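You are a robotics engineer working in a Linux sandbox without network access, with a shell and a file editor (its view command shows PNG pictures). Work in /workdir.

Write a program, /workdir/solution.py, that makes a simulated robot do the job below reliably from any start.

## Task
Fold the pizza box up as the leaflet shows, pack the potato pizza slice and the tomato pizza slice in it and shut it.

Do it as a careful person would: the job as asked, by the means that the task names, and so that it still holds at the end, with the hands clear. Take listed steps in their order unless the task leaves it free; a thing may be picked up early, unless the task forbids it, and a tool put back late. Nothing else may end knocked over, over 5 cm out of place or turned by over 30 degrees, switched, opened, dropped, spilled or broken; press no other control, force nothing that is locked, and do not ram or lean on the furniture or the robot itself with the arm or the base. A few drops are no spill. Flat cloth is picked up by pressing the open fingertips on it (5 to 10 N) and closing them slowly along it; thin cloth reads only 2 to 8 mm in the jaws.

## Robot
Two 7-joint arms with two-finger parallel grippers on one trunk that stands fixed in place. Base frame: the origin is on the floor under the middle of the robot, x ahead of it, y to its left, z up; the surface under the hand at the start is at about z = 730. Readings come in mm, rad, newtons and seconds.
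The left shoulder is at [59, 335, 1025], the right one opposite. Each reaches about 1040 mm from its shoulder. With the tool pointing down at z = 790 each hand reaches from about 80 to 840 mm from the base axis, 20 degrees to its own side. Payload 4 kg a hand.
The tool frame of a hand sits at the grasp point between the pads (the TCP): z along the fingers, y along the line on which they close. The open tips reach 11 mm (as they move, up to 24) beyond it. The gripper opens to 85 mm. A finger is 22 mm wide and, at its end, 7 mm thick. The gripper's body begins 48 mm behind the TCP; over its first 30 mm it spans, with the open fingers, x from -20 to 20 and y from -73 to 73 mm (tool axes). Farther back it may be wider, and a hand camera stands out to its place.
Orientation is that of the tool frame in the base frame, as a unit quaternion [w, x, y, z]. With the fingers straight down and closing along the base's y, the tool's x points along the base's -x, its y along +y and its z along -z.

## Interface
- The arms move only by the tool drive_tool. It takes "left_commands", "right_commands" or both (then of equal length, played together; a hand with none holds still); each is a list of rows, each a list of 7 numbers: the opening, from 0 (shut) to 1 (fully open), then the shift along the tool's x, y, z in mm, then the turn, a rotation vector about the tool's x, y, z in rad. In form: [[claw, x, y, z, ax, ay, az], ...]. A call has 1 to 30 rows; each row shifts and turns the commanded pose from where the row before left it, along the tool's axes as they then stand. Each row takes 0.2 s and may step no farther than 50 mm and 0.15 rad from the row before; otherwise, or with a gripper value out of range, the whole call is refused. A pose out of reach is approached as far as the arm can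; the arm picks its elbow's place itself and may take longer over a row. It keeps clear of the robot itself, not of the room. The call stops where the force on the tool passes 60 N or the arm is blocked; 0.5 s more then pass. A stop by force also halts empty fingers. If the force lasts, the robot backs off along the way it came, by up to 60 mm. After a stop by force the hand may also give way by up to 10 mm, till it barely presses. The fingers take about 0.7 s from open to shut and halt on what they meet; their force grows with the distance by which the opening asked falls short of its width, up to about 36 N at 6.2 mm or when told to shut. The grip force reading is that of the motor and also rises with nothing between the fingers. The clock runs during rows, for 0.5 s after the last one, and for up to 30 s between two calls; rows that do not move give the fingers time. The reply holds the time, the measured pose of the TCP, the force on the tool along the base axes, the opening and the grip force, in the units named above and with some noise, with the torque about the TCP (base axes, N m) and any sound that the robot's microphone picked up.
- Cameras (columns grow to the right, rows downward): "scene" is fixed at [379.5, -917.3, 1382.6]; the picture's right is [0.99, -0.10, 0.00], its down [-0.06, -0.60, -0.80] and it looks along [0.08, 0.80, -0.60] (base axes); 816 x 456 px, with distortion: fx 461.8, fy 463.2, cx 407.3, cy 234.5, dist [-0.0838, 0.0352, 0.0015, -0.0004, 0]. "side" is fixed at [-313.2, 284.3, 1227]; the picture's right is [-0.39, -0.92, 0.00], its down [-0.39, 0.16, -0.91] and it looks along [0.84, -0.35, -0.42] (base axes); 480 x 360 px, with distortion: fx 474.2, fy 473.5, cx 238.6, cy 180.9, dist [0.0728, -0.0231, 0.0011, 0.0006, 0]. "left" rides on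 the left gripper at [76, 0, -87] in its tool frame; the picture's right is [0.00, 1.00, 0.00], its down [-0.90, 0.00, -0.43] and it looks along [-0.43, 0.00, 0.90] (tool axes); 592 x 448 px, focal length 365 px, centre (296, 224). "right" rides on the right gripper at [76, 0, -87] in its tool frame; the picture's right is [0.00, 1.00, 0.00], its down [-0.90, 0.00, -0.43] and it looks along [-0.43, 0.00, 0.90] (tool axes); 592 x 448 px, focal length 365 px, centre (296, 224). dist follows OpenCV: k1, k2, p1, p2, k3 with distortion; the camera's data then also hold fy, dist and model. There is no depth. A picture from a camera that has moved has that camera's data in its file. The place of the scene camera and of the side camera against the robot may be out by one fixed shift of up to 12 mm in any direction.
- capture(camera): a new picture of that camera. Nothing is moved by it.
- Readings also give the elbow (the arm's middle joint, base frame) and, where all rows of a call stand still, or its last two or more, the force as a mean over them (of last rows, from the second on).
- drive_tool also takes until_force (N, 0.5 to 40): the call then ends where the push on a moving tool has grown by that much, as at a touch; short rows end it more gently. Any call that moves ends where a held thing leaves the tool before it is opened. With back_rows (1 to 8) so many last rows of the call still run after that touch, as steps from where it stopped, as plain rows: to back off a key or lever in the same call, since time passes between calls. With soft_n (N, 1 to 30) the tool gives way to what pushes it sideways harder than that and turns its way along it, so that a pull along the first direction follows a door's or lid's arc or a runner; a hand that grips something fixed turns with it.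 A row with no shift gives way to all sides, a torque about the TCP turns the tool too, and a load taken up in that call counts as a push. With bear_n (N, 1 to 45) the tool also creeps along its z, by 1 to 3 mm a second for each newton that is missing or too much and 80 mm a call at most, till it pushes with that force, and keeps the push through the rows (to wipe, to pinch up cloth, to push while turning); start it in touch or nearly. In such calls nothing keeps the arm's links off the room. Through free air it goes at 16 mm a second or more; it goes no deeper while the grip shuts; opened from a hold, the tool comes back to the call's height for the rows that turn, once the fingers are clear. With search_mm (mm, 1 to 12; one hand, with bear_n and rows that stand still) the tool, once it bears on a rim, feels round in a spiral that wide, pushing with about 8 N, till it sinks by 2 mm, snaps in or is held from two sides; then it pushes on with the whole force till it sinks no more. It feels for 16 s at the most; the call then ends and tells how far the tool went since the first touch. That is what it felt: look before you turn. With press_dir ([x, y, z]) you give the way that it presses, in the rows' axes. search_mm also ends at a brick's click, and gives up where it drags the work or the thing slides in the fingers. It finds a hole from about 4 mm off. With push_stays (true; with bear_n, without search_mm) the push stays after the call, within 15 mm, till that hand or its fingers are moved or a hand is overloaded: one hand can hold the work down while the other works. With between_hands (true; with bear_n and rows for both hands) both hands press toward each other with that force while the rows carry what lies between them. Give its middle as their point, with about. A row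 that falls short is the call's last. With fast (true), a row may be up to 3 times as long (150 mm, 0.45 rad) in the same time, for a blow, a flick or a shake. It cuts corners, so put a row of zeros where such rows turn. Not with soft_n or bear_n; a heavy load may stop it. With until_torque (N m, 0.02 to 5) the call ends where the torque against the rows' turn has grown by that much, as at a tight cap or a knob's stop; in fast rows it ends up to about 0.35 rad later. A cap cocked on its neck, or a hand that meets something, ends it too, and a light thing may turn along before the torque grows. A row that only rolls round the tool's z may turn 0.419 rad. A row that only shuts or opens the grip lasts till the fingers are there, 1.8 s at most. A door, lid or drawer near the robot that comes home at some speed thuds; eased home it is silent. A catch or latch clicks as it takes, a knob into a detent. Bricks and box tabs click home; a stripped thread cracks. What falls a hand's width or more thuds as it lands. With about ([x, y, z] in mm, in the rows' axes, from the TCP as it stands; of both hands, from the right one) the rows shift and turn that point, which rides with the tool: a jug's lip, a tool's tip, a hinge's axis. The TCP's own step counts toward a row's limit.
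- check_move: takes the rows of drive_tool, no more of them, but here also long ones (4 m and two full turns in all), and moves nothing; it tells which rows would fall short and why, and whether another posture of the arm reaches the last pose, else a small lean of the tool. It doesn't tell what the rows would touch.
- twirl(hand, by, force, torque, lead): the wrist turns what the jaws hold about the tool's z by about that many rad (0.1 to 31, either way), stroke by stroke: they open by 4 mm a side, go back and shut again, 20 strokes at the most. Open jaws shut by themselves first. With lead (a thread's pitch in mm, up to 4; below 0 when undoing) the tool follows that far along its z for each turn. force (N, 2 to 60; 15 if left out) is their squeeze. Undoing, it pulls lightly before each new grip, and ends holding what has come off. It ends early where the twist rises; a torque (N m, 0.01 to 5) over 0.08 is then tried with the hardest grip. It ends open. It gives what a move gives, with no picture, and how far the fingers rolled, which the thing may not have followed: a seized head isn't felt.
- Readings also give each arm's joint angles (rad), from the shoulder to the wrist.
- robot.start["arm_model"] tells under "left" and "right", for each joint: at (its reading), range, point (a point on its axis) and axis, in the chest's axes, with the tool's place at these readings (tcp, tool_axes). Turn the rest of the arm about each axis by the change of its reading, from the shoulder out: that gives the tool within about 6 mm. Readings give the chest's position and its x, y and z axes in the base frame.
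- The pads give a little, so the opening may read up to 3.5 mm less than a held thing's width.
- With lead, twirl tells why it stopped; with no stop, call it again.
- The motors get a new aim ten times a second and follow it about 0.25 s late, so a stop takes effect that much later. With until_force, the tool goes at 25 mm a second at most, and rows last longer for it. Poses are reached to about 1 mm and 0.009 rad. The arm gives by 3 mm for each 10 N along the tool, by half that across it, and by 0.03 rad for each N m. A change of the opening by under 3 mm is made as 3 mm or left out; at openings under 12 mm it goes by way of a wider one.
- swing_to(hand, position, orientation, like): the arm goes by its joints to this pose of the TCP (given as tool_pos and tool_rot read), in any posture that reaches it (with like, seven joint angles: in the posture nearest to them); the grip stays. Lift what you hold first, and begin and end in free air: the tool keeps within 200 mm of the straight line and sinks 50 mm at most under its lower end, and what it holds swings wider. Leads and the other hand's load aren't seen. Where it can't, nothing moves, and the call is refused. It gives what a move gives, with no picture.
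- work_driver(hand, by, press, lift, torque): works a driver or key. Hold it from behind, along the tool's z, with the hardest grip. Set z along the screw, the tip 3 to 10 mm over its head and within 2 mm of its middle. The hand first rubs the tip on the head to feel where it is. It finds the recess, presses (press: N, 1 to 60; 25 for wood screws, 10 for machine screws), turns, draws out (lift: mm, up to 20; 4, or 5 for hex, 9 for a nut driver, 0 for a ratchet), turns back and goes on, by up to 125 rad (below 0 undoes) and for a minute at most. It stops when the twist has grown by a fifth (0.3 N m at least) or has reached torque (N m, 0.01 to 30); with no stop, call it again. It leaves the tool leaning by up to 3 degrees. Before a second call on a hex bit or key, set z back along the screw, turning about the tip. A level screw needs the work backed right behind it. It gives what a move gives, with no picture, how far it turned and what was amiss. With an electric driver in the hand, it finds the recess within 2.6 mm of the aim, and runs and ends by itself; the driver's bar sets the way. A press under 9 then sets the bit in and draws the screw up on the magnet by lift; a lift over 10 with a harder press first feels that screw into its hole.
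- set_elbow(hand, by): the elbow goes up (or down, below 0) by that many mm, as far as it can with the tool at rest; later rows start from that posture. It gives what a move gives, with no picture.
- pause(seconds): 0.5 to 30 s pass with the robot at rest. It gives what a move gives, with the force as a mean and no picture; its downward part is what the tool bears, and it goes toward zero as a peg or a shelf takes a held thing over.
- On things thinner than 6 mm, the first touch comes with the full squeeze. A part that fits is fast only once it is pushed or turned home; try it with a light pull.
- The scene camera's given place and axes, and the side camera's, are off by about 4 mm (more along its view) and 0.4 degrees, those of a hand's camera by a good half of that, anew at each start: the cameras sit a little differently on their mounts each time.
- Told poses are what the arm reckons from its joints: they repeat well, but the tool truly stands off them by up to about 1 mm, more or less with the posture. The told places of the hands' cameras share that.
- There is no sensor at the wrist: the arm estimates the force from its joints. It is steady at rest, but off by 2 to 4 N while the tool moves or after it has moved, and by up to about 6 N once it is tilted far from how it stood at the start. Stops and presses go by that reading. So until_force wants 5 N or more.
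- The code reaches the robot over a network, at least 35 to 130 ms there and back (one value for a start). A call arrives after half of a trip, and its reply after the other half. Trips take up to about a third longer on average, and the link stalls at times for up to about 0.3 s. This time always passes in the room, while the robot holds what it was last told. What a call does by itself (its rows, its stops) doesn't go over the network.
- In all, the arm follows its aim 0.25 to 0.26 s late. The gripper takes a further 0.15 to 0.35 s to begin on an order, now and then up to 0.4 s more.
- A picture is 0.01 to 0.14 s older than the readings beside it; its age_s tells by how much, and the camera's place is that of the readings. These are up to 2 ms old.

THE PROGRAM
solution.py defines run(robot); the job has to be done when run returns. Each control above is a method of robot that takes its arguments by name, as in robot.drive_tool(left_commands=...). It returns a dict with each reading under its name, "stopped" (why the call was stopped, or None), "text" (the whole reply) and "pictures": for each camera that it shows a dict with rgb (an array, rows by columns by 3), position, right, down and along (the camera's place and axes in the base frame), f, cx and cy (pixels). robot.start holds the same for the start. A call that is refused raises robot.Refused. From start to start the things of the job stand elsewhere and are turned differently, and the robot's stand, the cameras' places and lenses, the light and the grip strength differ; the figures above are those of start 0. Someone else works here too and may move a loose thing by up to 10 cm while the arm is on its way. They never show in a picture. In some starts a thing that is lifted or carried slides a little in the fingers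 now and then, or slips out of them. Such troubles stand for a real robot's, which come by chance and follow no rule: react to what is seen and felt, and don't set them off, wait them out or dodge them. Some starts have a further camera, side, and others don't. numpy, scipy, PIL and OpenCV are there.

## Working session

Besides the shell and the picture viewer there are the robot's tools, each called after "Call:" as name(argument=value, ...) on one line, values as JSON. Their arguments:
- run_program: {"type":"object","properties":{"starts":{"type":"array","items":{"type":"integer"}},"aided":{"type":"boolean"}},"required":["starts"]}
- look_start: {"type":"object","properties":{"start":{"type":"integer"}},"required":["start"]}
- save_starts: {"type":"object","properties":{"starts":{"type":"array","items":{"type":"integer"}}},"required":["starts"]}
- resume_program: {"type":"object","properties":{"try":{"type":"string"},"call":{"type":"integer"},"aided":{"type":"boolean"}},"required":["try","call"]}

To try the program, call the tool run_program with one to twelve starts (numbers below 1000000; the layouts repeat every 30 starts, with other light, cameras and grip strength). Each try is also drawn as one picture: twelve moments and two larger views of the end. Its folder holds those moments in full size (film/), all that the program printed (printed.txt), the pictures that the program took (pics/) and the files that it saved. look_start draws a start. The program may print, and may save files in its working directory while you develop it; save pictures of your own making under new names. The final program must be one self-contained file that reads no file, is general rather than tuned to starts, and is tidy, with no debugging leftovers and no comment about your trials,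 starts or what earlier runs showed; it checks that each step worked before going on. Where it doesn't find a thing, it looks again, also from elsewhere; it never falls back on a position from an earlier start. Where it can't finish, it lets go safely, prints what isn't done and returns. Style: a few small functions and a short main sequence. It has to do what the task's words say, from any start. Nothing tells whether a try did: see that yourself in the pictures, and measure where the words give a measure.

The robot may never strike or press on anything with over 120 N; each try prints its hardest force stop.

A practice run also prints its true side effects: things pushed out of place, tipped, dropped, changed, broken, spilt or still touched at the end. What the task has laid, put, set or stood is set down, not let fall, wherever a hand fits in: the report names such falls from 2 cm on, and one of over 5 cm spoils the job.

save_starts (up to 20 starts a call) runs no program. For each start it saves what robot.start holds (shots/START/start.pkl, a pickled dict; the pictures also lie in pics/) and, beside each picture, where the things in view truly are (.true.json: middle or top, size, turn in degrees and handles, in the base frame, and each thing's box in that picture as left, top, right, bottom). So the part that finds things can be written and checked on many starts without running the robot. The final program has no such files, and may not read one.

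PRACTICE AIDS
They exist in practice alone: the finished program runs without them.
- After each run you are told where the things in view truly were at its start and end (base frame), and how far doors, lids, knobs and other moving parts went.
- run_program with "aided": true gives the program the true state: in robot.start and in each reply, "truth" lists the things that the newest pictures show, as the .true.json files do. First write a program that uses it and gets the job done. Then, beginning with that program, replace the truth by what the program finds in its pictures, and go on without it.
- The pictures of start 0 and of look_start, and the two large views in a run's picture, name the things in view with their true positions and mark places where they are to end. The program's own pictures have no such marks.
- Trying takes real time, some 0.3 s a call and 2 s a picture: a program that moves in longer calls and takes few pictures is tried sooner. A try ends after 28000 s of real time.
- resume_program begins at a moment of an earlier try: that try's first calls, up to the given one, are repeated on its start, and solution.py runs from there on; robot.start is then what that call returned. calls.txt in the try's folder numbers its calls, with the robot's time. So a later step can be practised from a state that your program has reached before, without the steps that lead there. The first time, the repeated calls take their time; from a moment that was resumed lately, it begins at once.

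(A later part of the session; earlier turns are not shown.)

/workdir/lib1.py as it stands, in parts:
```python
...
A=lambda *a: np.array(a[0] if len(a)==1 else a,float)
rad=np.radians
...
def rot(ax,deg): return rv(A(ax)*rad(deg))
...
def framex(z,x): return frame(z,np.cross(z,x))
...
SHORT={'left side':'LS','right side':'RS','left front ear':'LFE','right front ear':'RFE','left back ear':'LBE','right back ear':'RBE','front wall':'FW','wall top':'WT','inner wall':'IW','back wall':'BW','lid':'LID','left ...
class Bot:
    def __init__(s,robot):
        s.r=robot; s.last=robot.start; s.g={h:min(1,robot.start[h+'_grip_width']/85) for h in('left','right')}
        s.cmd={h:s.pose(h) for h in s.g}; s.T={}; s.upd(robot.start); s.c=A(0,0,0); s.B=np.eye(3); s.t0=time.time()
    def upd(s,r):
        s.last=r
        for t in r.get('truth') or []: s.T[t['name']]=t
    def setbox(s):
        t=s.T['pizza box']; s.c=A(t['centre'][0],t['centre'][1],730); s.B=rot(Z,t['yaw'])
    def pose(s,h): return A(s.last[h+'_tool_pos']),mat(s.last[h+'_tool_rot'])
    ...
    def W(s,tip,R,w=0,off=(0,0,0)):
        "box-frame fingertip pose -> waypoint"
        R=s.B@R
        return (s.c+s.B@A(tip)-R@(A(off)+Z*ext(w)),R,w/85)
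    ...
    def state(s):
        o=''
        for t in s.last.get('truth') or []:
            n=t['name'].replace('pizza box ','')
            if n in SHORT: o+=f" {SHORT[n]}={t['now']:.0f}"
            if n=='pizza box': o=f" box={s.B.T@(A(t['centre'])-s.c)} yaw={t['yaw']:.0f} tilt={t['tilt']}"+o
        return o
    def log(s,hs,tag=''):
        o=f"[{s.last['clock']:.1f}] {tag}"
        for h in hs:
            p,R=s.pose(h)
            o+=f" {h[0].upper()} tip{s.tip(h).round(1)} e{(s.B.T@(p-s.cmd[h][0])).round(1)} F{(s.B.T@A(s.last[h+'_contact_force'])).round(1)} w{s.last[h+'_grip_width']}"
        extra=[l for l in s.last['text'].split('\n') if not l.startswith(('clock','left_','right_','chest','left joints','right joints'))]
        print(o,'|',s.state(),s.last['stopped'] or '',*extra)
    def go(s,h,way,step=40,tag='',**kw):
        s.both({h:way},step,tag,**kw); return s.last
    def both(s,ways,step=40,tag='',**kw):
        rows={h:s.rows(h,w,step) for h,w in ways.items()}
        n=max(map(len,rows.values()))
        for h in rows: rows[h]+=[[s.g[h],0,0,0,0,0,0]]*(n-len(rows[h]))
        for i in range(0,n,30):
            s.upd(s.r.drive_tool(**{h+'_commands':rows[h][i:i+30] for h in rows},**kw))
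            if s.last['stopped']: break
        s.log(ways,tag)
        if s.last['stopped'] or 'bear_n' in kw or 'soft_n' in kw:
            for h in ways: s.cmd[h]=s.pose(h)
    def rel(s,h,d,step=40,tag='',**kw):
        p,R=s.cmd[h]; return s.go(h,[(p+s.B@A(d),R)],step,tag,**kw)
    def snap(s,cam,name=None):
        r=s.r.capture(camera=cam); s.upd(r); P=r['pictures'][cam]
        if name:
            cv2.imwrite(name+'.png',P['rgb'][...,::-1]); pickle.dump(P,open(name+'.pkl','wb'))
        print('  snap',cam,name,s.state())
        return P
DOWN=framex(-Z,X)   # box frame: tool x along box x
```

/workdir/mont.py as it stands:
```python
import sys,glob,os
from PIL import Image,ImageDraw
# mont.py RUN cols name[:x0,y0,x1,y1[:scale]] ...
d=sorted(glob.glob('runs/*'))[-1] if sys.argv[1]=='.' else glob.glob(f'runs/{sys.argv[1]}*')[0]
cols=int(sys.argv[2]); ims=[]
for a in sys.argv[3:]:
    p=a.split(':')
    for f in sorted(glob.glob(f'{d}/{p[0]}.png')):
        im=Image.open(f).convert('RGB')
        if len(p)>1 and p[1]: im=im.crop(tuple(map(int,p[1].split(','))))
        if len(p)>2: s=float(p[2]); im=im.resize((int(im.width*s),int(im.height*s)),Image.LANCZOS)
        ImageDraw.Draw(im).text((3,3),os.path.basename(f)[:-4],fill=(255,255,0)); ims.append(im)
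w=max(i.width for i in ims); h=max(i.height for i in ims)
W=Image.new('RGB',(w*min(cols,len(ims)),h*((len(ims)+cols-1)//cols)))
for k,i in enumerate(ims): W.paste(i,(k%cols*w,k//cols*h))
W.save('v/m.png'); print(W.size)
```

View /workdir/v/m.png

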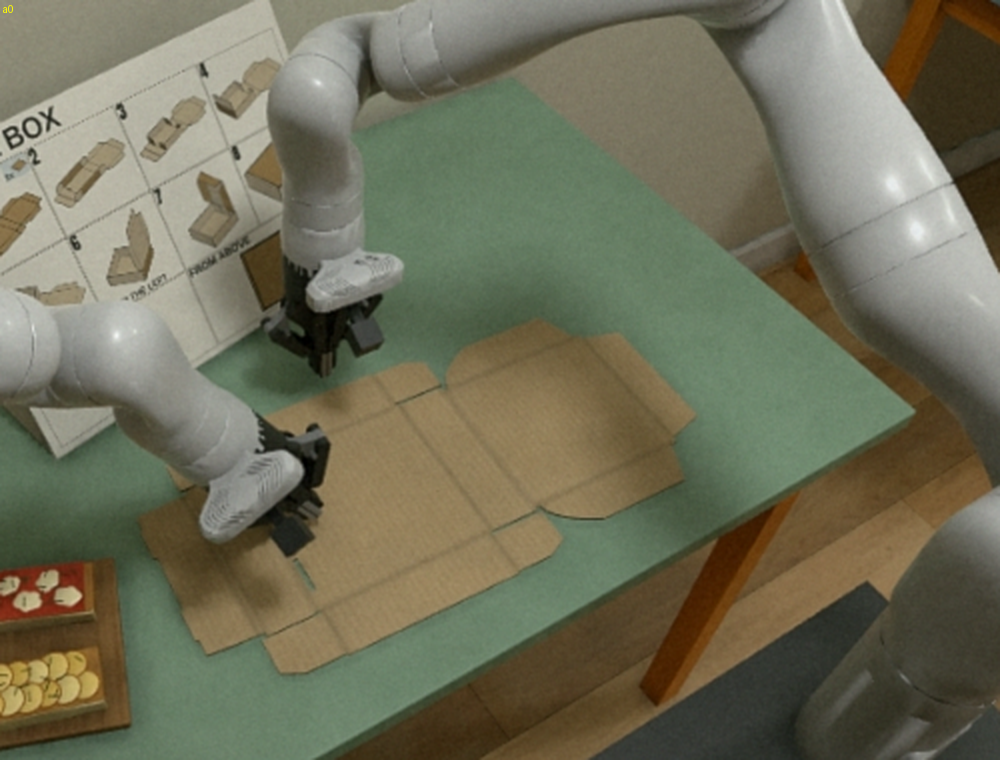

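```bash
cd /workdir; python3 - <<'E'
s=open('lib1.py').read()
s=s.replace("class Bot:","LOG=open('log.txt','w')\ndef say(*a): print(*a,file=LOG,flush=True)\nclass Bot:")
s=s.replace("print(o,'|',s.state(),s.last['stopped'] or '',*extra)","say(o,'|',s.state(),*[e.replace('the force on the tool changed by as much as was asked','touch').split('; the commanded')[0] for e in extra])")
s=s.replace("print('  snap',cam,name,s.state())","say('  snap',cam,name,s.state(),f'real {time.time()-s.t0:.0f}')")
s=s.replace("""if n in SHORT: o+=f" {SHORT[n]}={t['now']:.0f}\"""","""if n in SHORT and abs(t['now'])>0.9: o+=f" {SHORT[n]}={t['now']:.0f}\"""")
s=s.replace("-33.0","-33.7")
open('lib1.py','w').write(s)
E
cat > main1.py <<'E'
def run(robot):
    b=Bot(robot); b.setbox()
    H=rot(X,30)@DOWN
    b.both({'left':[b.W((0,-40,150),H),b.W((0,-40,8),H)],'right':[b.W((-155,20,150),DOWN),b.W((-155,20,3),DOWN)]})
    b.both({'left':[b.W((0,-40,-1),H)],'right':[b.W((-155,20,0),DOWN)]},3)
    for x in (-150,-148,-147,-146,-145):
        b.go('right',[b.W((x,20,0),DOWN)],2,tag=str(x))
    for a in (5,10,20,30,45,60):
        r=48
        b.go('right',[b.W((-86.5-11-r*np.cos(rad(a)),20,r*np.sin(rad(a))-a/8),DOWN)],3,tag=f'a{a}')
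    b.snap('scene','a0')
    for x,z in [(-110,35),(-99,35),(-130,35),(-90,35),(-130,35),(-80,35),(-130,35),(-70,32),(-130,35),(-60,27),(-130,35)]:
        b.go('right',[b.W((x,20,z),DOWN)],8,tag=f'x{x}')
    b.upd(robot.pause(seconds=10)); b.log(['right'])
    b.snap('scene','a1')
E
cat lib1.py main1.py > solution.py
```

```text
(no output)
```

Call:
run_program(starts=[8], aided=true)

```text
start 8: the program ran to its end; ended at 45 s after 27 calls; force stops 0; side effects: pizza box is still touched; picture: runs/005_start8/film.png
truly, at the start (base frame, mm): pizza box middle [477.0, -117.0, 731.0], turned 177.0 degrees; potato pizza slice middle [441.0, 232.0, 754.0], turned -17.0 degrees; pizza box inside top [477.0, -119.0, 733.0], turned 177.0 degrees; tomato pizza slice middle [526.0, 202.0, 754.0], turned -22.0 degrees; small serving board middle [483.0, 217.0, 736.0], turned -19.0 degrees; pizza box inner wall middle [486.0, 56.0, 731.0], turned to 0.0 degrees (shut 90.0, open 0.0); pizza box left side middle [588.0, -123.0, 731.0], turned to 0.0 degrees (shut 90.0, open 0.0); pizza box back wall middle [471.0, -234.0, 731.0], turned to -0.0 degrees (shut 90.0, open 0.0); pizza box left back ear middle [582.0, -239.0, 731.0], turned to 0.0 degrees (shut 90.0, open 0.0); pizza box wall top middle [484.0, 28.0, 731.0], turned to -0.0 degrees (shut 90.0, open 0.0); pizza box front wall middle [483.0, 0.0, 731.0], turned to -0.0 degrees (shut 90.0, open 0.0); pizza box right side middle [365.0, -111.0, 731.0], turned to 0.0 degrees (shut 90.0, open 0.0); pizza box left front ear middle [594.0, -5.0, 731.0], turned to -0.0 degrees (shut 90.0, open 0.0); pizza box right back ear middle [360.0, -228.0, 731.0], turned to 0.0 degrees (shut 90.0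, open 0.0); pizza box lid middle [465.0, -345.0, 731.0], turned to 0.0 degrees (shut 90.0, open 0.0); pizza box right front ear middle [371.0, 6.0, 731.0], turned to -0.0 degrees (shut 90.0, open 0.0)
truly, at the end (base frame, mm): pizza box middle [476.0, -118.0, 731.0], turned 177.0 degrees; potato pizza slice middle [441.0, 232.0, 754.0], turned -17.0 degrees; pizza box inside top [476.0, -119.0, 733.0], turned 177.0 degrees; tomato pizza slice middle [526.0, 202.0, 754.0], turned -22.0 degrees; pizza box left side middle [588.0, -124.0, 732.0], turned to 1.3 degrees (shut 90.0, open 0.0); pizza box front wall middle [483.0, -1.0, 731.0], turned to 0.0 degrees (shut 90.0, open 0.0); pizza box wall top middle [485.0, 27.0, 732.0], turned to -0.0 degrees (shut 90.0, open 0.0); pizza box left back ear middle [581.0, -240.0, 732.0], turned to 0.0 degrees (shut 90.0, open 0.0); pizza box inner wall middle [486.0, 55.0, 732.0], turned to -0.0 degrees (shut 90.0, open 0.0); pizza box right side middle [365.0, -111.0, 731.0], turned to 0.0 degrees (shut 90.0, open 0.0); pizza box left front ear middle [594.0, -7.0, 732.0], turned to -0.0 degrees (shut 90.0, open 0.0); pizza box right front ear middle [372.0, 6.0, 732.0], turned to 0.0 degrees (shut 90.0, open 0.0); pizza box back wall middle [470.0, -234.0, 731.0], turned to 0.0 degrees (shut 90.0, open 0.0); pizza box right back ear middle [358.0, -227.0, 732.0], turned to 0.0 degrees (shut 90.0, open 0.0); pizza box leaflet middle [809.0, -71.0, 863.0], turned -77.0 degrees; pizza box left lid wing middle [564.0, -355.0, 732.0], turned to 0.0 degrees (shut 90.0, open 0.0)
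truly, parts that move: pizza box inner wall turns from 90 (shut) to 0 (open) degrees: 0 at the start, 0 to 0 on the way, -0 at the end; pizza box left side turns from 90 (shut) to 0 (open) degrees: 0 at the start, 0 to 2.6 on the way, 1.3 at the end; pizza box back wall turns from 90 (shut) to 0 (open) degrees: -0 at the start, -0 to -0 on the way, 0 at the end; pizza box left back ear turns from 90 (shut) to 0 (open) degrees: 0 at the start, 0 to 0 on the way, 0 at the end; pizza box wall top turns from 90 (shut) to 0 (open) degrees: -0 at the start, -0 to -0 on the way, -0 at the end; pizza box front wall turns from 90 (shut) to 0 (open) degrees: -0 at the start, -0 to -0 on the way, 0 at the end; pizza box right side turns from 90 (shut) to 0 (open) degrees: 0 at the start, 0 to 0 on the way, 0 at the end; pizza box left front ear turns from 90 (shut) to 0 (open) degrees: -0 at the start, -0 to -0 on the way, -0 at the end
```

```bash
cd /workdir; d=$(ls -d runs/* | tail -1); cat $d/log.txt
```

```text
[2.8]  L tip[  0.1 -40.    7.3] e[ 0.1 -0.1 -0.8] F[-1.  -3.4 -0.1] w0.0 R tip[-155.1   20.2    2.8] e[-0.1  0.2 -0.2] F[ 1.2 -0.1  0.7] w0.0 |  box=[0. 0. 1.] yaw=177 tilt=0
[4.0]  L tip[ -1.2 -39.7   4.5] e[-1.1  0.2  5.4] F[ 0.6 -4.7  9.6] w0.0 R tip[-155.    20.1    0.1] e[0.  0.1 0.1] F[ 1.5 -0.   2.1] w0.0 |  box=[0. 0. 1.] yaw=177 tilt=0
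[5.1] -150 R tip[-149.9   20.3   -0. ] e[ 0.1  0.4 -0. ] F[ 1.3 -1.1  2. ] w0.0 |  box=[0. 0. 1.] yaw=177 tilt=0
[5.8] -148 R tip[-147.7   20.3    0.3] e[0.3 0.3 0.3] F[1.6 0.5 1.7] w0.0 |  box=[0. 0. 1.] yaw=177 tilt=0
[6.6] -147 R tip[-147.2   20.    -0.1] e[-0.2  0.  -0.1] F[0.6 0.3 2.7] w0.0 |  box=[0. 0. 1.] yaw=177 tilt=0
[7.3] -146 R tip[-147.1   20.6   -0. ] e[-1.   0.6 -0. ] F[-2.1 -0.1  2.1] w0.0 |  box=[0. 0. 1.] yaw=177 tilt=0
[8.1] -145 R tip[-146.3   21.1    0.9] e[-1.2  1.2  0.9] F[-3.2  0.2  1.9] w0.0 |  box=[0.95 1.05 1.  ] yaw=177 tilt=0
[9.1] a5 R tip[-146.3   20.9    2.8] e[-1.   0.9 -0.8] F[-0.8  1.   2.7] w0.0 |  box=[0.95 1.05 1.  ] yaw=177 tilt=0 LS=3
[10.0] a10 R tip[-144.4   19.5    7.1] e[ 0.3 -0.4 -0. ] F[ 0.6 -0.6  1.1] w0.0 |  box=[0.95 1.05 1.  ] yaw=177 tilt=0 LS=1
[11.2] a20 R tip[-142.3   20.5   13.3] e[ 0.3  0.6 -0.6] F[ 0.3 -0.1  0.3] w0.0 |  box=[0.95 1.05 1.  ] yaw=177 tilt=0 LS=1
[12.3] a30 R tip[-138.8   20.1   21. ] e[0.2 0.2 0.7] F[1.2 0.4 0.7] w0.0 |  box=[0.95 1.05 1.  ] yaw=177 tilt=0 LS=1
[13.7] a45 R tip[-131.8   20.7   28.9] e[-0.3  0.7  0.6] F[0.3 0.2 0.8] w0.0 |  box=[0.95 1.05 1.  ] yaw=177 tilt=0 LS=1
[15.0] a60 R tip[-121.2   19.6   33.8] e[ 0.3 -0.3 -0.3] F[ 0.1 -0.2  0.9] w0.0 |  box=[0.95 1.05 1.  ] yaw=177 tilt=0 LS=1
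  snap scene a0  box=[0.95 1.05 1.  ] yaw=177 tilt=0 LS=1 real 44
[16.1] x-110 R tip[-110.1   20.4   35. ] e[-0.1  0.5 -0. ] F[ 0.2 -0.1  1.6] w0.0 |  box=[0.95 1.05 1.  ] yaw=177 tilt=0 LS=1
[17.0] x-99 R tip[-99.   19.9  35. ] e[ 0.  -0.1 -0. ] F[0.8 0.  0.4] w0.0 |  box=[0.95 1.05 1.  ] yaw=177 tilt=0 LS=1
[18.4] x-130 R tip[-130.1   20.5   35.1] e[-0.2  0.5  0.1] F[ 1.1 -0.   0.2] w0.0 |  box=[0.95 1.05 1.  ] yaw=177 tilt=0 LS=1
[19.9] x-90 R tip[-90.4  20.   34.8] e[-0.4  0.1 -0.2] F[0.1 0.  1.2] w0.0 |  box=[0.95 1.05 1.  ] yaw=177 tilt=0 LS=1
[21.5] x-130 R tip[-129.9   20.    34.9] e[ 0.1  0.  -0.1] F[0.9 0.4 1.6] w0.0 |  box=[0.95 1.05 1.  ] yaw=177 tilt=0 LS=1
[23.4] x-80 R tip[-79.9  20.1  35. ] e[ 0.1  0.1 -0. ] F[ 0.9 -0.2  2.4] w0.0 |  box=[0.95 1.05 1.  ] yaw=177 tilt=0 LS=1
[25.4] x-130 R tip[-129.7   20.4   34.9] e[ 0.3  0.4 -0.1] F[ 1.1 -0.7  1.7] w0.0 |  box=[0.95 1.05 1.  ] yaw=177 tilt=0 LS=1
[27.5] x-70 R tip[-69.6  20.5  31.5] e[ 0.4  0.6 -0.5] F[0.5 0.2 0.4] w0.0 |  box=[0.95 1.05 1.  ] yaw=177 tilt=0 LS=1
[29.8] x-130 R tip[-129.8   20.    34.6] e[ 0.2  0.  -0.4] F[0.3 0.5 2.1] w0.0 |  box=[0.95 1.05 1.  ] yaw=177 tilt=0 LS=1
[32.1] x-60 R tip[-59.9  20.6  27.5] e[0.1 0.6 0.5] F[0.3 2.1 1.1] w0.0 |  box=[0.95 1.05 1.  ] yaw=177 tilt=0 LS=1
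[34.5] x-130 R tip[-129.8   20.1   34.2] e[ 0.2  0.1 -0.8] F[1.2 0.1 1.7] w0.0 |  box=[0.95 1.05 1.  ] yaw=177 tilt=0 LS=1
[45.1]  R tip[-129.7   20.2   34.9] e[ 0.3  0.2 -0.1] F[1.5 0.2 1.7] w0.0 |  box=[0.95 1.05 1.  ] yaw=177 tilt=0 LS=1
  snap scene a1  box=[0.95 1.05 1.  ] yaw=177 tilt=0 LS=1 real 115
```

```bash
cd /workdir; cat > main1.py <<'E'
def run(robot):
    b=Bot(robot); b.setbox()
    H=rot(X,30)@framex(-Z,Y)
    b.both({'left':[b.W((0,-50,150),H,70),b.W((0,-50,12),H,70)],'right':[b.W((-155,20,150),DOWN),b.W((-155,20,3),DOWN)]})
    b.both({'left':[b.W((0,-50,0),H,70)],'right':[b.W((-152,20,-0.7),DOWN)]},3)
    b.go('right',[b.W((-144,20,-0.7),DOWN)],2)
    arc=lambda a,r: b.W((-86.5-11-r*np.cos(rad(a)),20,r*np.sin(rad(a))-0.7-a/15),DOWN)
    b.go('right',[arc(a,46.5) for a in (4,8,12)],10,tag='a12')
    b.go('right',[arc(a,46.5) for a in (16,20,25,30)],10,tag='a30')
    b.go('right',[b.W((-155,20,15),DOWN)],10,tag='off')
    P=rot(Y,8)@framex(-Z,-Y)
    w=80
    off=P.T@(P[:,1]*np.sign(P[0,1])*w/2)
    b.go('right',[b.W((-155,20,150),DOWN),b.W((142,30,150),P,w,off),b.W((142,30,6),P,w,off)])
    b.go('right',[b.W((141,30,0.3),P,w,off)],3)
    b.snap('right','a0')
    b.go('right',[b.W((133,30,0.3),P,w,off)],2)
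    arc=lambda a,r: b.W((86.5+r*np.cos(rad(a)),30,r*np.sin(rad(a))+0.3-a/15),P,w,off)
    b.go('right',[arc(a,46.5) for a in (4,8,12)],10,tag='a12')
    b.go('right',[arc(a,46.5) for a in (16,20,25,30)],10,tag='a30')
    b.snap('right','a1')
    b.go('right',[b.W((142,30,15),P,w,off)],10,tag='off')
    b.snap('scene','a2')
E
cat lib1.py main1.py > solution.py
```

```text
(no output)
```

Call:
run_program(starts=[8], aided=true)

```text
start 8: the program ran to its end; ended at 24 s after 15 calls; force stops 0; side effects: pizza box is still touched; picture: runs/006_start8/film.png
truly, at the start (base frame, mm): pizza box middle [477.0, -117.0, 731.0], turned 177.0 degrees; potato pizza slice middle [441.0, 232.0, 754.0], turned -17.0 degrees; pizza box inside top [477.0, -119.0, 733.0], turned 177.0 degrees; tomato pizza slice middle [526.0, 202.0, 754.0], turned -22.0 degrees; small serving board middle [483.0, 217.0, 736.0], turned -19.0 degrees; pizza box inner wall middle [486.0, 56.0, 731.0], turned to 0.0 degrees (shut 90.0, open 0.0); pizza box left side middle [588.0, -123.0, 731.0], turned to 0.0 degrees (shut 90.0, open 0.0); pizza box back wall middle [471.0, -234.0, 731.0], turned to -0.0 degrees (shut 90.0, open 0.0); pizza box left back ear middle [582.0, -239.0, 731.0], turned to 0.0 degrees (shut 90.0, open 0.0); pizza box wall top middle [484.0, 28.0, 731.0], turned to -0.0 degrees (shut 90.0, open 0.0); pizza box front wall middle [483.0, 0.0, 731.0], turned to -0.0 degrees (shut 90.0, open 0.0); pizza box right side middle [365.0, -111.0, 731.0], turned to 0.0 degrees (shut 90.0, open 0.0); pizza box left front ear middle [594.0, -5.0, 731.0], turned to -0.0 degrees (shut 90.0, open 0.0); pizza box right back ear middle [360.0, -228.0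, 731.0], turned to 0.0 degrees (shut 90.0, open 0.0); pizza box lid middle [465.0, -345.0, 731.0], turned to 0.0 degrees (shut 90.0, open 0.0); pizza box right front ear middle [371.0, 6.0, 731.0], turned to -0.0 degrees (shut 90.0, open 0.0)
truly, at the end (base frame, mm): pizza box middle [477.0, -118.0, 731.0], turned 177.0 degrees; potato pizza slice middle [441.0, 232.0, 754.0], turned -17.0 degrees; pizza box inside top [477.0, -120.0, 733.0], turned 177.0 degrees; tomato pizza slice middle [526.0, 202.0, 754.0], turned -22.0 degrees; pizza box right side middle [366.0, -111.0, 732.0], turned to 0.5 degrees (shut 90.0, open 0.0); pizza box front wall middle [484.0, -1.0, 732.0], turned to 0.0 degrees (shut 90.0, open 0.0); pizza box wall top middle [486.0, 27.0, 732.0], turned to -0.0 degrees (shut 90.0, open 0.0); pizza box right back ear middle [359.0, -228.0, 732.0], turned to 0.0 degrees (shut 90.0, open 0.0); pizza box inner wall middle [487.0, 55.0, 732.0], turned to -0.0 degrees (shut 90.0, open 0.0); pizza box left side middle [589.0, -124.0, 732.0], turned to 0.5 degrees (shut 90.0, open 0.0); pizza box left front ear middle [595.0, -7.0, 732.0], turned to 0.0 degrees (shut 90.0, open 0.0); pizza box right front ear middle [373.0, 6.0, 732.0], turned to 0.0 degrees (shut 90.0, open 0.0); pizza box back wall middle [471.0, -234.0, 731.0], turned to 0.0 degrees (shut 90.0, open 0.0); pizza box right lid wing middle [363.0, -343.0, 732.0], turned to 0.0 degrees (shut 90.0, open 0.0); pizza box left back ear middle [582.0, -240.0, 732.0], turned to 0.1 degrees (shut 90.0, open 0.0); pizza box lid middle [464.0, -346.0, 731.0], turned to -0.0 degrees (shut 90.0, open 0.0)
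truly, parts that move: pizza box inner wall turns from 90 (shut) to 0 (open) degrees: 0 at the start, 0 to 0 on the way, -0 at the end; pizza box left side turns from 90 (shut) to 0 (open) degrees: 0 at the start, 0 to 0.6 on the way, 0.5 at the end; pizza box back wall turns from 90 (shut) to 0 (open) degrees: -0 at the start, -0 to -0 on the way, 0 at the end; pizza box left back ear turns from 90 (shut) to 0 (open) degrees: 0 at the start, 0 to 0.1 on the way, 0.1 at the end; pizza box wall top turns from 90 (shut) to 0 (open) degrees: -0 at the start, -0 to -0 on the way, -0 at the end; pizza box front wall turns from 90 (shut) to 0 (open) degrees: -0 at the start, -0 to -0 on the way, 0 at the end; pizza box right side turns from 90 (shut) to 0 (open) degrees: 0 at the start, 0 to 0.5 on the way, 0.5 at the end; pizza box left front ear turns from 90 (shut) to 0 (open) degrees: -0 at the start, -0 to -0 on the way, 0 at the end
```

```bash
cd /workdir; d=$(ls -d runs/* | tail -1); cat $d/log.txt; python3 mont.py . 3 a0 a1 a2:250,0,750,420
```

```text
[3.8]  L tip[ -0.2 -49.8  11.8] e[-0.2  0.3 -0.4] F[-0.7 -3.2 -0.4] w70.6 R tip[-154.8   20.1    3.1] e[0.2 0.1 0.1] F[ 0.6 -0.4  0.7] w0.0 |  box=[0. 0. 1.] yaw=177 tilt=0
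[5.6]  L tip[ -0.4 -48.8   8.9] e[-0.4  0.3 10.4] F[ 3.9 -6.1 17.7] w63.6 R tip[-152.4   20.1   -0. ] e[-0.4  0.2  0.7] F[-2.3 -0.3  3.7] w0.0 |  box=[-1.05  0.95  1.  ] yaw=177 tilt=0
[7.7]  R tip[-146.3   21.     0.1] e[-2.2  1.1  0.8] F[-3.8 -0.3  2.3] w0.0 |  box=[0.95 1.05 1.  ] yaw=177 tilt=0
[9.6] a12 R tip[-143.5   19.7    8.8] e[-0.5 -0.3  0.6] F[1.4 0.8 1.5] w0.0 |  box=[1.94 1.1  1.  ] yaw=176 tilt=0
[11.7] a30 R tip[-138.2   19.8   20.2] e[-0.5 -0.1 -0.4] F[0.1 0.1 0.6] w0.0 |  box=[1.94 1.1  1.  ] yaw=176 tilt=0
[13.4] off R tip[-155.4   21.    15.9] e[-0.4  1.1  0.9] F[ 0.4 -0.3  1.3] w0.0 |  box=[1.94 1.1  1.  ] yaw=176 tilt=0
[18.1]  R tip[102.7  29.9  12.4] e[ 0.3 -0.1  0.7] F[0.8 0.2 0.6] w80.3 |  box=[2.  0.1 1. ] yaw=176 tilt=0
[19.0]  R tip[101.4  29.8   6.7] e[-0.  -0.2  0.7] F[0.3 0.4 1.8] w80.3 |  box=[2.  0.1 1. ] yaw=176 tilt=0
  snap right a0  box=[2.  0.1 1. ] yaw=176 tilt=0 real 44
[20.5]  R tip[95.7 31.1  6.5] e[2.2 1.1 0.2] F[4.8 0.4 3.1] w81.1 |  box=[-0.05  1.    1.  ] yaw=177 tilt=0
[21.6] a12 R tip[92.2 29.6 15.5] e[-0.2 -0.3  0.6] F[-0.   0.6  1.1] w80.3 |  box=[-0.05  1.    1.  ] yaw=177 tilt=0
[23.0] a30 R tip[86.5 30.3 27.9] e[-0.7  0.3  0.7] F[0.7 0.1 1. ] w80.3 |  box=[-0.05  1.    1.  ] yaw=177 tilt=0
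  snap right a1  box=[-0.05  1.    1.  ] yaw=177 tilt=0 real 54
[24.0] off R tip[102.1  29.6  21.3] e[-0.3 -0.3  0.6] F[0.6 0.3 1.2] w80.3 |  box=[-0.05  1.    1.  ] yaw=177 tilt=0
  snap scene a2  box=[-0.05  1.    1.  ] yaw=177 tilt=0 real 58
(1776, 448)
```

View /workdir/v/m.png

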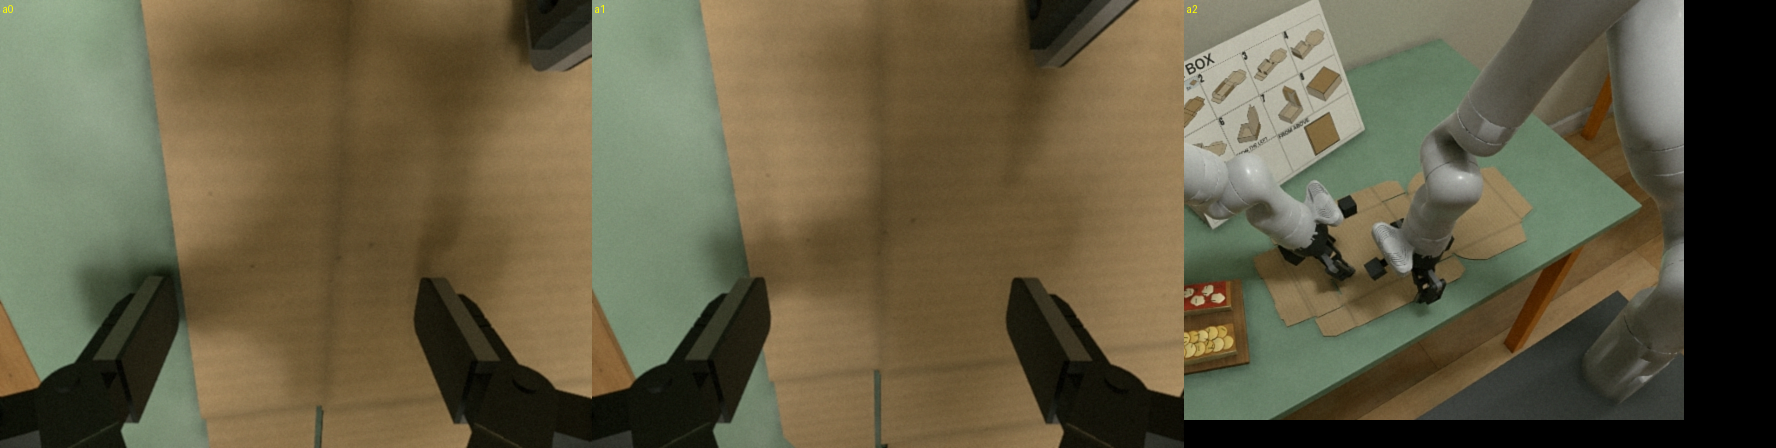

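```bash
cd /workdir; cat > main1.py <<'E'
def run(robot):
    b=Bot(robot); b.setbox()
    P0=framex(-Z,-Y); sg=np.sign(P0[0,1])
    def at(x,z,tilt,w): return b.W((x,30,z),rot(Y,tilt)@P0,w,(0,-sg*w/2,0))   # inner pad's tip edge
    b.go('right',[at(60,150,2,80),at(60,8,2,80)])
    b.go('right',[at(60,-6,2,80)],3)
    b.go('right',[at(61,-6,2,76),at(62,-6,2,72),at(63,-6,2,68),at(63,-6,2,68),at(63,-6,2,68)],3)
    b.snap('right','a0')
    for t,w in [(0,68),(-3,68),(-8,68),(-14,66),(-20,64)]:
        b.go('right',[at(63,-6,t,w)],3,tag=f't{t}')
    b.snap('right','a1')
    b.go('right',[at(63,0,-20,80),at(63,50,-20,80)],10,tag='off')
    b.setbox()
    H=rot(X,30)@DOWN
    b.both({'left':[b.W((0,-20,200),H,0)],'right':[b.W((60,40,150),DOWN),b.W((-155,20,150),DOWN),b.W((-155,20,3),DOWN)]})
    b.go('left',[b.W((0,0,12),H,0)])
    b.both({'left':[b.W((0,0,-10),H,0)],'right':[b.W((-152,20,-0.7),DOWN)]},3)
    b.both({'left':[b.W((-6,0,-10),H,0)],'right':[b.W((-139,20,-0.7),DOWN)]},3)
    arc=lambda a,r: b.W((-86.5-11-r*np.cos(rad(a)),20,50*np.sin(rad(a))-0.7-a/15),DOWN)
    for a in (3,6,12,20,30):
        b.go('right',[arc(a,41.5)],3,tag=f'a{a}')
    b.go('right',[b.W((-155,20,15),DOWN)],10,tag='off')
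    b.snap('scene','a2')
E
cat lib1.py main1.py > solution.py
```

```text
(no output)
```

Call:
run_program(starts=[8], aided=true)

```text
start 8: the program ran to its end; ended at 31 s after 22 calls; force stops 0; side effects: pizza box is still touched; picture: runs/007_start8/film.png
truly, at the start (base frame, mm): pizza box middle [477.0, -117.0, 731.0], turned 177.0 degrees; potato pizza slice middle [441.0, 232.0, 754.0], turned -17.0 degrees; pizza box inside top [477.0, -119.0, 733.0], turned 177.0 degrees; tomato pizza slice middle [526.0, 202.0, 754.0], turned -22.0 degrees; small serving board middle [483.0, 217.0, 736.0], turned -19.0 degrees; pizza box inner wall middle [486.0, 56.0, 731.0], turned to 0.0 degrees (shut 90.0, open 0.0); pizza box left side middle [588.0, -123.0, 731.0], turned to 0.0 degrees (shut 90.0, open 0.0); pizza box back wall middle [471.0, -234.0, 731.0], turned to -0.0 degrees (shut 90.0, open 0.0); pizza box left back ear middle [582.0, -239.0, 731.0], turned to 0.0 degrees (shut 90.0, open 0.0); pizza box wall top middle [484.0, 28.0, 731.0], turned to -0.0 degrees (shut 90.0, open 0.0); pizza box front wall middle [483.0, 0.0, 731.0], turned to -0.0 degrees (shut 90.0, open 0.0); pizza box right side middle [365.0, -111.0, 731.0], turned to 0.0 degrees (shut 90.0, open 0.0); pizza box left front ear middle [594.0, -5.0, 731.0], turned to -0.0 degrees (shut 90.0, open 0.0); pizza box right back ear middle [360.0, -228.0, 731.0], turned to 0.0 degrees (shut 90.0, open 0.0); pizza box lid middle [465.0, -345.0, 731.0], turned to 0.0 degrees (shut 90.0, open 0.0); pizza box right front ear middle [371.0, 6.0, 731.0], turned to -0.0 degrees (shut 90.0, open 0.0)
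truly, at the end (base frame, mm): pizza box middle [485.0, -121.0, 731.0], turned 176.0 degrees; potato pizza slice middle [441.0, 232.0, 754.0], turned -17.0 degrees; pizza box inside top [485.0, -123.0, 733.0], turned 176.0 degrees; tomato pizza slice middle [526.0, 202.0, 754.0], turned -22.0 degrees; pizza box left side middle [596.0, -128.0, 734.0], turned to 5.5 degrees (shut 90.0, open 0.0); pizza box front wall middle [492.0, -5.0, 732.0], turned to 0.2 degrees (shut 90.0, open 0.0); pizza box right side middle [374.0, -115.0, 736.0], turned to 9.4 degrees (shut 90.0, open 0.0); pizza box left back ear middle [589.0, -244.0, 734.0], turned to 0.2 degrees (shut 90.0, open 0.0); pizza box back wall middle [478.0, -238.0, 731.0], turned to 0.1 degrees (shut 90.0, open 0.0); pizza box wall top middle [494.0, 23.0, 732.0], turned to -0.0 degrees (shut 90.0, open 0.0); pizza box left front ear middle [603.0, -11.0, 734.0], turned to -0.0 degrees (shut 90.0, open 0.0); pizza box right front ear middle [381.0, 3.0, 736.0], turned to 0.0 degrees (shut 90.0, open 0.0); pizza box inner wall middle [496.0, 51.0, 732.0], turned to -0.0 degrees (shut 90.0, open 0.0); pizza box right back ear middle [367.0, -231.0, 736.0], turned to 0.1 degrees (shut 90.0, open 0.0); pizza box leaflet middle [809.0, -71.0, 863.0], turned -77.0 degrees; pizza box left lid wing middle [572.0, -359.0, 731.0], turned to -0.0 degrees (shut 90.0, open 0.0)
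truly, parts that move: pizza box inner wall turns from 90 (shut) to 0 (open) degrees: 0 at the start, 0 to 0 on the way, -0 at the end; pizza box left side turns from 90 (shut) to 0 (open) degrees: 0 at the start, 0 to 20 on the way, 5.5 at the end; pizza box back wall turns from 90 (shut) to 0 (open) degrees: -0 at the start, -0 to 0.1 on the way, 0.1 at the end; pizza box left back ear turns from 90 (shut) to 0 (open) degrees: 0 at the start, 0 to 0.2 on the way, 0.2 at the end; pizza box wall top turns from 90 (shut) to 0 (open) degrees: -0 at the start, -0 to -0 on the way, -0 at the end; pizza box front wall turns from 90 (shut) to 0 (open) degrees: -0 at the start, -0 to 0.3 on the way, 0.2 at the end; pizza box right side turns from 90 (shut) to 0 (open) degrees: 0 at the start, 0 to 29.6 on the way, 9.4 at the end; pizza box left front ear turns from 90 (shut) to 0 (open) degrees: -0 at the start, -0 to -0 on the way, -0 at the end
```

```bash
cd /workdir; d=$(ls -d runs/* | tail -1); cat $d/log.txt; python3 mont.py . 3 a0 a1 a2:250,0,750,420
```

```text
[4.0]  R tip[100.4  29.8   6.5] e[ 0.4 -0.2 -0.2] F[-0.3  0.3  1.2] w80.3 |  box=[0. 0. 1.] yaw=177 tilt=0
[5.5]  R tip[99.6 29.7  1.4] e[-0.4 -0.3  7.7] F[ 2.9  1.8 20.6] w83.1 |  box=[0. 0. 1.] yaw=177 tilt=0
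[7.6]  R tip[98.7 28.5  1.3] e[ 1.7 -1.5  8. ] F[ 7.4  1.5 21. ] w69.4 |  box=[-3.   -0.16  1.  ] yaw=177 tilt=0
  snap right a0  box=[-3.   -0.16  1.  ] yaw=177 tilt=0 real 20
[8.5] t0 R tip[97.2 28.3  1.5] e[ 0.6 -1.7  6.9] F[ 7.3  0.2 17.9] w69.8 |  box=[-3.99 -0.21  1.  ] yaw=177 tilt=0 RS=1
[9.2] t-3 R tip[96.8 28.4  3.7] e[ 0.2 -1.6  7.2] F[ 7.2  1.  17.7] w70.6 |  box=[-3.99 -0.21  1.  ] yaw=177 tilt=0 RS=5
[10.2] t-8 R tip[95.9 28.3  6.3] e[-0.2 -1.6  6.9] F[ 6.1  0.1 17.4] w70.6 |  box=[-3.99 -0.21  1.  ] yaw=177 tilt=0 RS=12
[11.2] t-14 R tip[95.  28.5 10.5] e[ 0.4 -1.5  8. ] F[ 7.  -0.2 18. ] w68.2 |  box=[-4.99 -0.26  1.  ] yaw=177 tilt=0 RS=21
[12.6] t-20 R tip[93.6 28.3 14.2] e[ 1.1 -1.7  8.7] F[ 8.1  0.2 19.5] w66.7 |  box=[-4.99 -0.26  1.  ] yaw=177 tilt=0 RS=30
  snap right a1  box=[-4.99 -0.26  1.  ] yaw=177 tilt=0 RS=30 real 40
[14.7] off R tip[100.7  30.1  64.5] e[0.2 0.2 0.6] F[ 0.9 -0.5  0.8] w80.7 |  box=[-4.05  0.79  1.  ] yaw=177 tilt=0 RS=9
[19.6]  L tip[  0.1 -20.1 200.1] e[ 0.2 -0.1  0.1] F[-0.6 -2.5  0. ] w0.0 R tip[-155.2   19.5    3.1] e[-0.2 -0.5  0.1] F[-1.1  0.5  1.8] w0.0 |  box=[0. 0. 1.] yaw=177 tilt=0 RS=9
[21.3]  L tip[ 0.2  0.1 11.6] e[ 0.2  0.1 -0.5] F[-1.5 -1.5 -0.5] w0.0 |  box=[0. 0. 1.] yaw=177 tilt=0 RS=9
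[23.5]  L tip[-0.6  0.7  3.7] e[-0.4  0.5 13.6] F[ 4.3 -8.3 23. ] w0.0 R tip[-152.5   20.2    0.2] e[-0.5  0.2  0.9] F[-1.2  0.7  3.4] w0.0 |  box=[0. 0. 1.] yaw=177 tilt=0 RS=9
[25.0]  L tip[-2.   2.6  3.8] e[ 3.9  2.3 13.6] F[10.2 -8.8 24.2] w0.0 R tip[-148.6   21.     2.5] e[-9.   1.1  3.2] F[-13.7  -1.8  -0.1] w0.0 |  box=[-1.1   1.94  1.  ] yaw=177 tilt=0 LS=3 RS=9
[25.8] a3 R tip[-148.    21.1    3.9] e[-8.6  1.1  2.2] F[-13.4  -1.2  -0.1] w0.0 |  box=[-1.1   1.94  1.  ] yaw=177 tilt=0 LS=4 RS=9
[26.5] a6 R tip[-147.7   21.3    6.5] e[-8.4  1.3  2.4] F[-13.3  -1.2   0.6] w0.0 |  box=[-1.1   1.94  1.  ] yaw=177 tilt=0 LS=7 RS=9
[27.5] a12 R tip[-147.2   21.8   10.4] e[-8.6  1.9  1.5] F[-12.6   0.1  -0.6] w0.0 |  box=[-1.1   1.94  1.  ] yaw=176 tilt=0 LS=12 RS=9
[28.7] a20 R tip[-145.2   21.9   17.1] e[-8.3  2.   2. ] F[-13.   1.   0.] w0.0 |  box=[-1.1   1.94  1.  ] yaw=176 tilt=0 LS=20 RS=9
[29.8] a30 R tip[-133.4   19.9   22.8] e[ 0.  -0.1  0.5] F[-0.1  0.2  1.8] w0.0 |  box=[-4.15  2.79  1.  ] yaw=176 tilt=0 LS=6 RS=9
[31.0] off R tip[-155.2   19.7   15.1] e[-0.2 -0.3  0.1] F[ 1.1 -0.4  2.2] w0.0 |  box=[-4.15  2.79  1.  ] yaw=176 tilt=0 LS=6 RS=9
  snap scene a2  box=[-4.15  2.79  1.  ] yaw=176 tilt=0 LS=6 RS=9 real 100
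(1776, 448)
```

View /workdir/v/m.png

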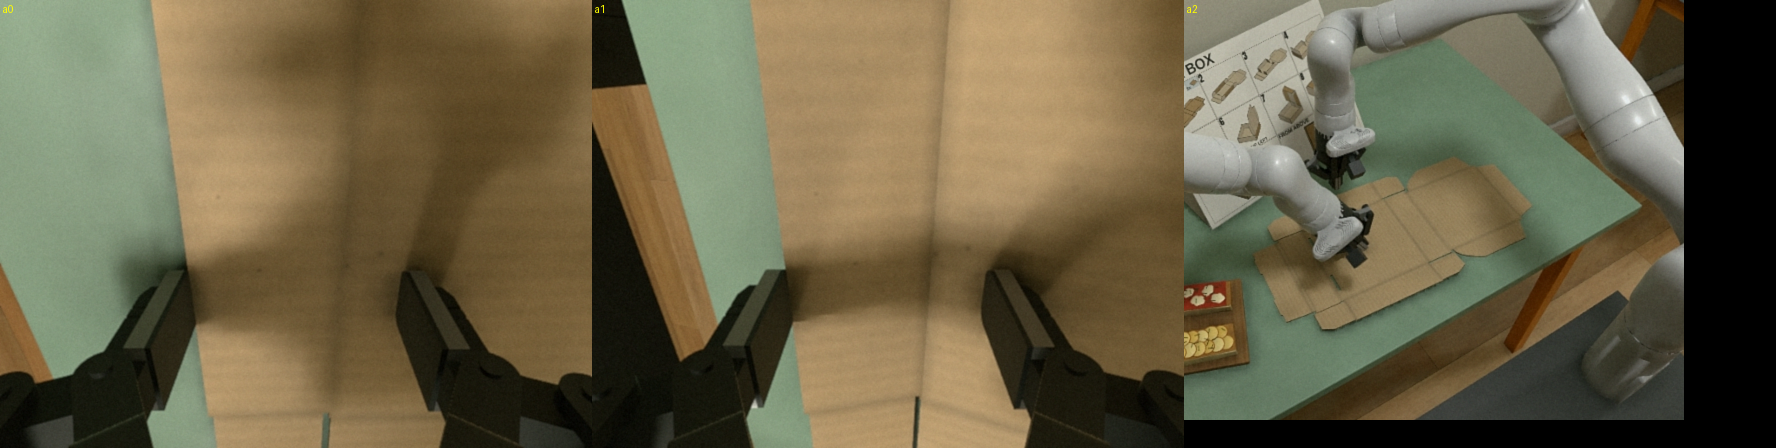

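```bash
cd /workdir; python3 - <<'E'
s=open('lib1.py').read()
s=s.replace("s.c=A(0,0,0); s.B=np.eye(3); s.t0=time.time()","""s.c=A(0,0,0); s.B=np.eye(3); s.t0=time.time(); s.saved={}; s.resumed=robot.start['clock']>0.01
        if s.resumed:
            import glob
            for f in sorted(glob.glob('/workdir/runs/*/state.pkl'))[::-1]:
                d=pickle.load(open(f,'rb'))
                if s.key() in d: s.cmd,s.g,s.c,s.B,T=d[s.key()]; s.T={**T,**s.T}; say('resumed from',f); break
            else: say('NO STATE',s.key(),glob.glob('/workdir/*')[:3])
    def key(s): return (round(s.last['clock'],1),*s.last['left_tool_pos'],*s.last['right_tool_pos'])
    def save(s):
        s.saved[s.key()]=(dict(s.cmd),dict(s.g),s.c,s.B,dict(s.T)); pickle.dump(s.saved,open('state.pkl','wb'))""")
s=s.replace("            for h in ways: s.cmd[h]=s.pose(h)\n","            for h in ways: s.cmd[h]=s.pose(h)\n        s.save()\n")
s=s.replace("        return P\nDOWN","        s.save(); return P\nDOWN")
open('lib1.py','w').write(s)
E
cat > main1.py <<'E'
def hingeframe(b,org,u,cam):
    u=A(u); P0=framex(-Z,cam); sg=np.sign(P0[:,1]@u); ax=np.cross(u,Z)
    def at(ui,z,t,w,step=40): return (*b.W(A(org)+u*ui+Z*z,rot(ax,t)@P0,w,(0,-sg*w/2,0)),step)
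    return at
def lin(at,p,q,n): return [at(*(A(p)+(A(q)-A(p))*k/n)) for k in range(1,n+1)]
def path(at,pts):
    o=[]
    for p,q in zip(pts,pts[1:]): o+=lin(at,p[:4],q[:4],q[4])
    return o
def side(b,h,sx,over):
    at=hingeframe(b,(86.5*sx,0,0),(sx,0,0),-Y)
    b.go(h,[at(-24,90,-2,80),at(-24,8,-2,80)])
    b.go(h,path(at,[(-24,8,-2,80),(-24,-5,-2,80,3),(-22,-5,-2,68,4),(-22,-5,-2,68,2),(-21,-5,20,65,6),(-21,-5,36,61,4)]),tag='lift')
    b.go(h,path(at,[(-21,-5,36,61),(-21,-3,30,70,2),(-21,-3,0,72,5)]),tag='back')
    b.go(h,path(at,[(-21,-3,0,72),(-21,-3,0,63,2),(-21,-3,15,55,4),(-21,-3,25,48,4)]),tag='lift2')
    b.go(h,path(at,[(-21,-3,25,48),(-21,-3,over,24,6)]),tag='close')
    b.go(h,path(at,[(-21,-3,over,24),(-21,4,over,24,2),(-4,6,over,0,5),(-4,6,over,0,3)]),tag='pinch')
    b.snap(h,f'p{sx}')
    b.go(h,path(at,[(-4,6,over,0),(-20,10,0,40,5),(-20,70,0,40,3)]),tag='off')
def run(robot):
    b=Bot(robot); b.setbox()
    side(b,'right',1,25)
    b.snap('scene','a0')
    b.setbox()
    side(b,'right',-1,32)
    b.snap('scene','a1')
    b.upd(robot.pause(seconds=5)); b.log(['right'])
E
cat lib1.py main1.py > solution.py
```

```text
(no output)
```

Call:
run_program(starts=[8], aided=true)

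```text
start 8: the program crashed; ended at 18 s after 7 calls; force stops 0; side effects: pizza box right side is still touched; picture: runs/008_start8/film.png
truly, at the start (base frame, mm): pizza box middle [477.0, -117.0, 731.0], turned 177.0 degrees; potato pizza slice middle [441.0, 232.0, 754.0], turned -17.0 degrees; pizza box inside top [477.0, -119.0, 733.0], turned 177.0 degrees; tomato pizza slice middle [526.0, 202.0, 754.0], turned -22.0 degrees; small serving board middle [483.0, 217.0, 736.0], turned -19.0 degrees; pizza box inner wall middle [486.0, 56.0, 731.0], turned to 0.0 degrees (shut 90.0, open 0.0); pizza box left side middle [588.0, -123.0, 731.0], turned to 0.0 degrees (shut 90.0, open 0.0); pizza box back wall middle [471.0, -234.0, 731.0], turned to -0.0 degrees (shut 90.0, open 0.0); pizza box left back ear middle [582.0, -239.0, 731.0], turned to 0.0 degrees (shut 90.0, open 0.0); pizza box wall top middle [484.0, 28.0, 731.0], turned to -0.0 degrees (shut 90.0, open 0.0); pizza box front wall middle [483.0, 0.0, 731.0], turned to -0.0 degrees (shut 90.0, open 0.0); pizza box right side middle [365.0, -111.0, 731.0], turned to 0.0 degrees (shut 90.0, open 0.0); pizza box left front ear middle [594.0, -5.0, 731.0], turned to -0.0 degrees (shut 90.0, open 0.0); pizza box right back ear middle [360.0, -228.0, 731.0], turned to 0.0 degrees (shut 90.0, open 0.0); pizza box lid middle [465.0, -345.0, 731.0], turned to 0.0 degrees (shut 90.0, open 0.0); pizza box right front ear middle [371.0, 6.0, 731.0], turned to -0.0 degrees (shut 90.0, open 0.0)
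truly, at the end (base frame, mm): pizza box middle [491.0, -118.0, 731.0], turned 177.0 degrees; potato pizza slice middle [441.0, 232.0, 754.0], turned -17.0 degrees; pizza box inside top [491.0, -120.0, 733.0], turned 177.0 degrees; tomato pizza slice middle [526.0, 202.0, 754.0], turned -22.0 degrees; pizza box right side middle [380.0, -113.0, 736.0], turned to 10.5 degrees (shut 90.0, open 0.0); pizza box right back ear middle [375.0, -229.0, 736.0], turned to 0.1 degrees (shut 90.0, open 0.0); pizza box right front ear middle [386.0, 4.0, 736.0], turned to 0.1 degrees (shut 90.0, open 0.0); pizza box front wall middle [497.0, -2.0, 732.0], turned to 0.0 degrees (shut 90.0, open 0.0); pizza box back wall middle [486.0, -235.0, 731.0], turned to 0.0 degrees (shut 90.0, open 0.0); pizza box wall top middle [498.0, 27.0, 732.0], turned to -0.0 degrees (shut 90.0, open 0.0); pizza box inner wall middle [499.0, 55.0, 732.0], turned to -0.0 degrees (shut 90.0, open 0.0); pizza box left side middle [603.0, -124.0, 732.0], turned to 0.1 degrees (shut 90.0, open 0.0); small serving board middle [483.0, 217.0, 736.0], turned -19.0 degrees; pizza box left back ear middle [597.0, -240.0, 732.0], turned to 0.2 degrees (shut 90.0, open 0.0); pizza box left front ear middle [608.0, -6.0, 732.0], turned to 0.2 degrees (shut 90.0, open 0.0); pizza box right lid wing middle [379.0, -345.0, 732.0], turned to 0.1 degrees (shut 90.0, open 0.0)
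truly, parts that move: pizza box inner wall turns from 90 (shut) to 0 (open) degrees: 0 at the start, 0 to 0 on the way, -0 at the end; pizza box left side turns from 90 (shut) to 0 (open) degrees: 0 at the start, 0 to 0.1 on the way, 0.1 at the end; pizza box back wall turns from 90 (shut) to 0 (open) degrees: -0 at the start, -0 to -0 on the way, 0 at the end; pizza box left back ear turns from 90 (shut) to 0 (open) degrees: 0 at the start, 0 to 0.2 on the way, 0.2 at the end; pizza box wall top turns from 90 (shut) to 0 (open) degrees: -0 at the start, -0 to -0 on the way, -0 at the end; pizza box front wall turns from 90 (shut) to 0 (open) degrees: -0 at the start, -0 to 0.1 on the way, 0 at the end; pizza box right side turns from 90 (shut) to 0 (open) degrees: 0 at the start, 0 to 11.4 on the way, 10.5 at the end; pizza box left front ear turns from 90 (shut) to 0 (open) degrees: -0 at the start, -0 to 0.2 on the way, 0.2 at the end
Traceback (most recent call last):
  File "solution.py", line 120, in run
    side(b,'right',1,25)
    ~~~~^^^^^^^^^^^^^^^^
  File "solution.py", line 116, in side
    b.snap(h,f'p{sx}')
    ~~~~~~^^^^^^^^^^^^
  File "solution.py", line 97, in snap
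    s.save(); return P
    ~~~~~~^^
  File "solution.py", line 37, in save
    s.saved[s.key()]=(dict(s.cmd),dict(s.g),s.c,s.B,dict(s.T)); pickle.dump(s.saved,open('state.pkl','wb'))
            ~~~~~^^
  File "solution.py", line 35, in key
    def key(s): return (round(s.last['clock'],1),*s.last['left_tool_pos'],*s.last['right_tool_pos'])
                              ~~~~~~^^^^^^^^^
KeyError: 'clock'
```

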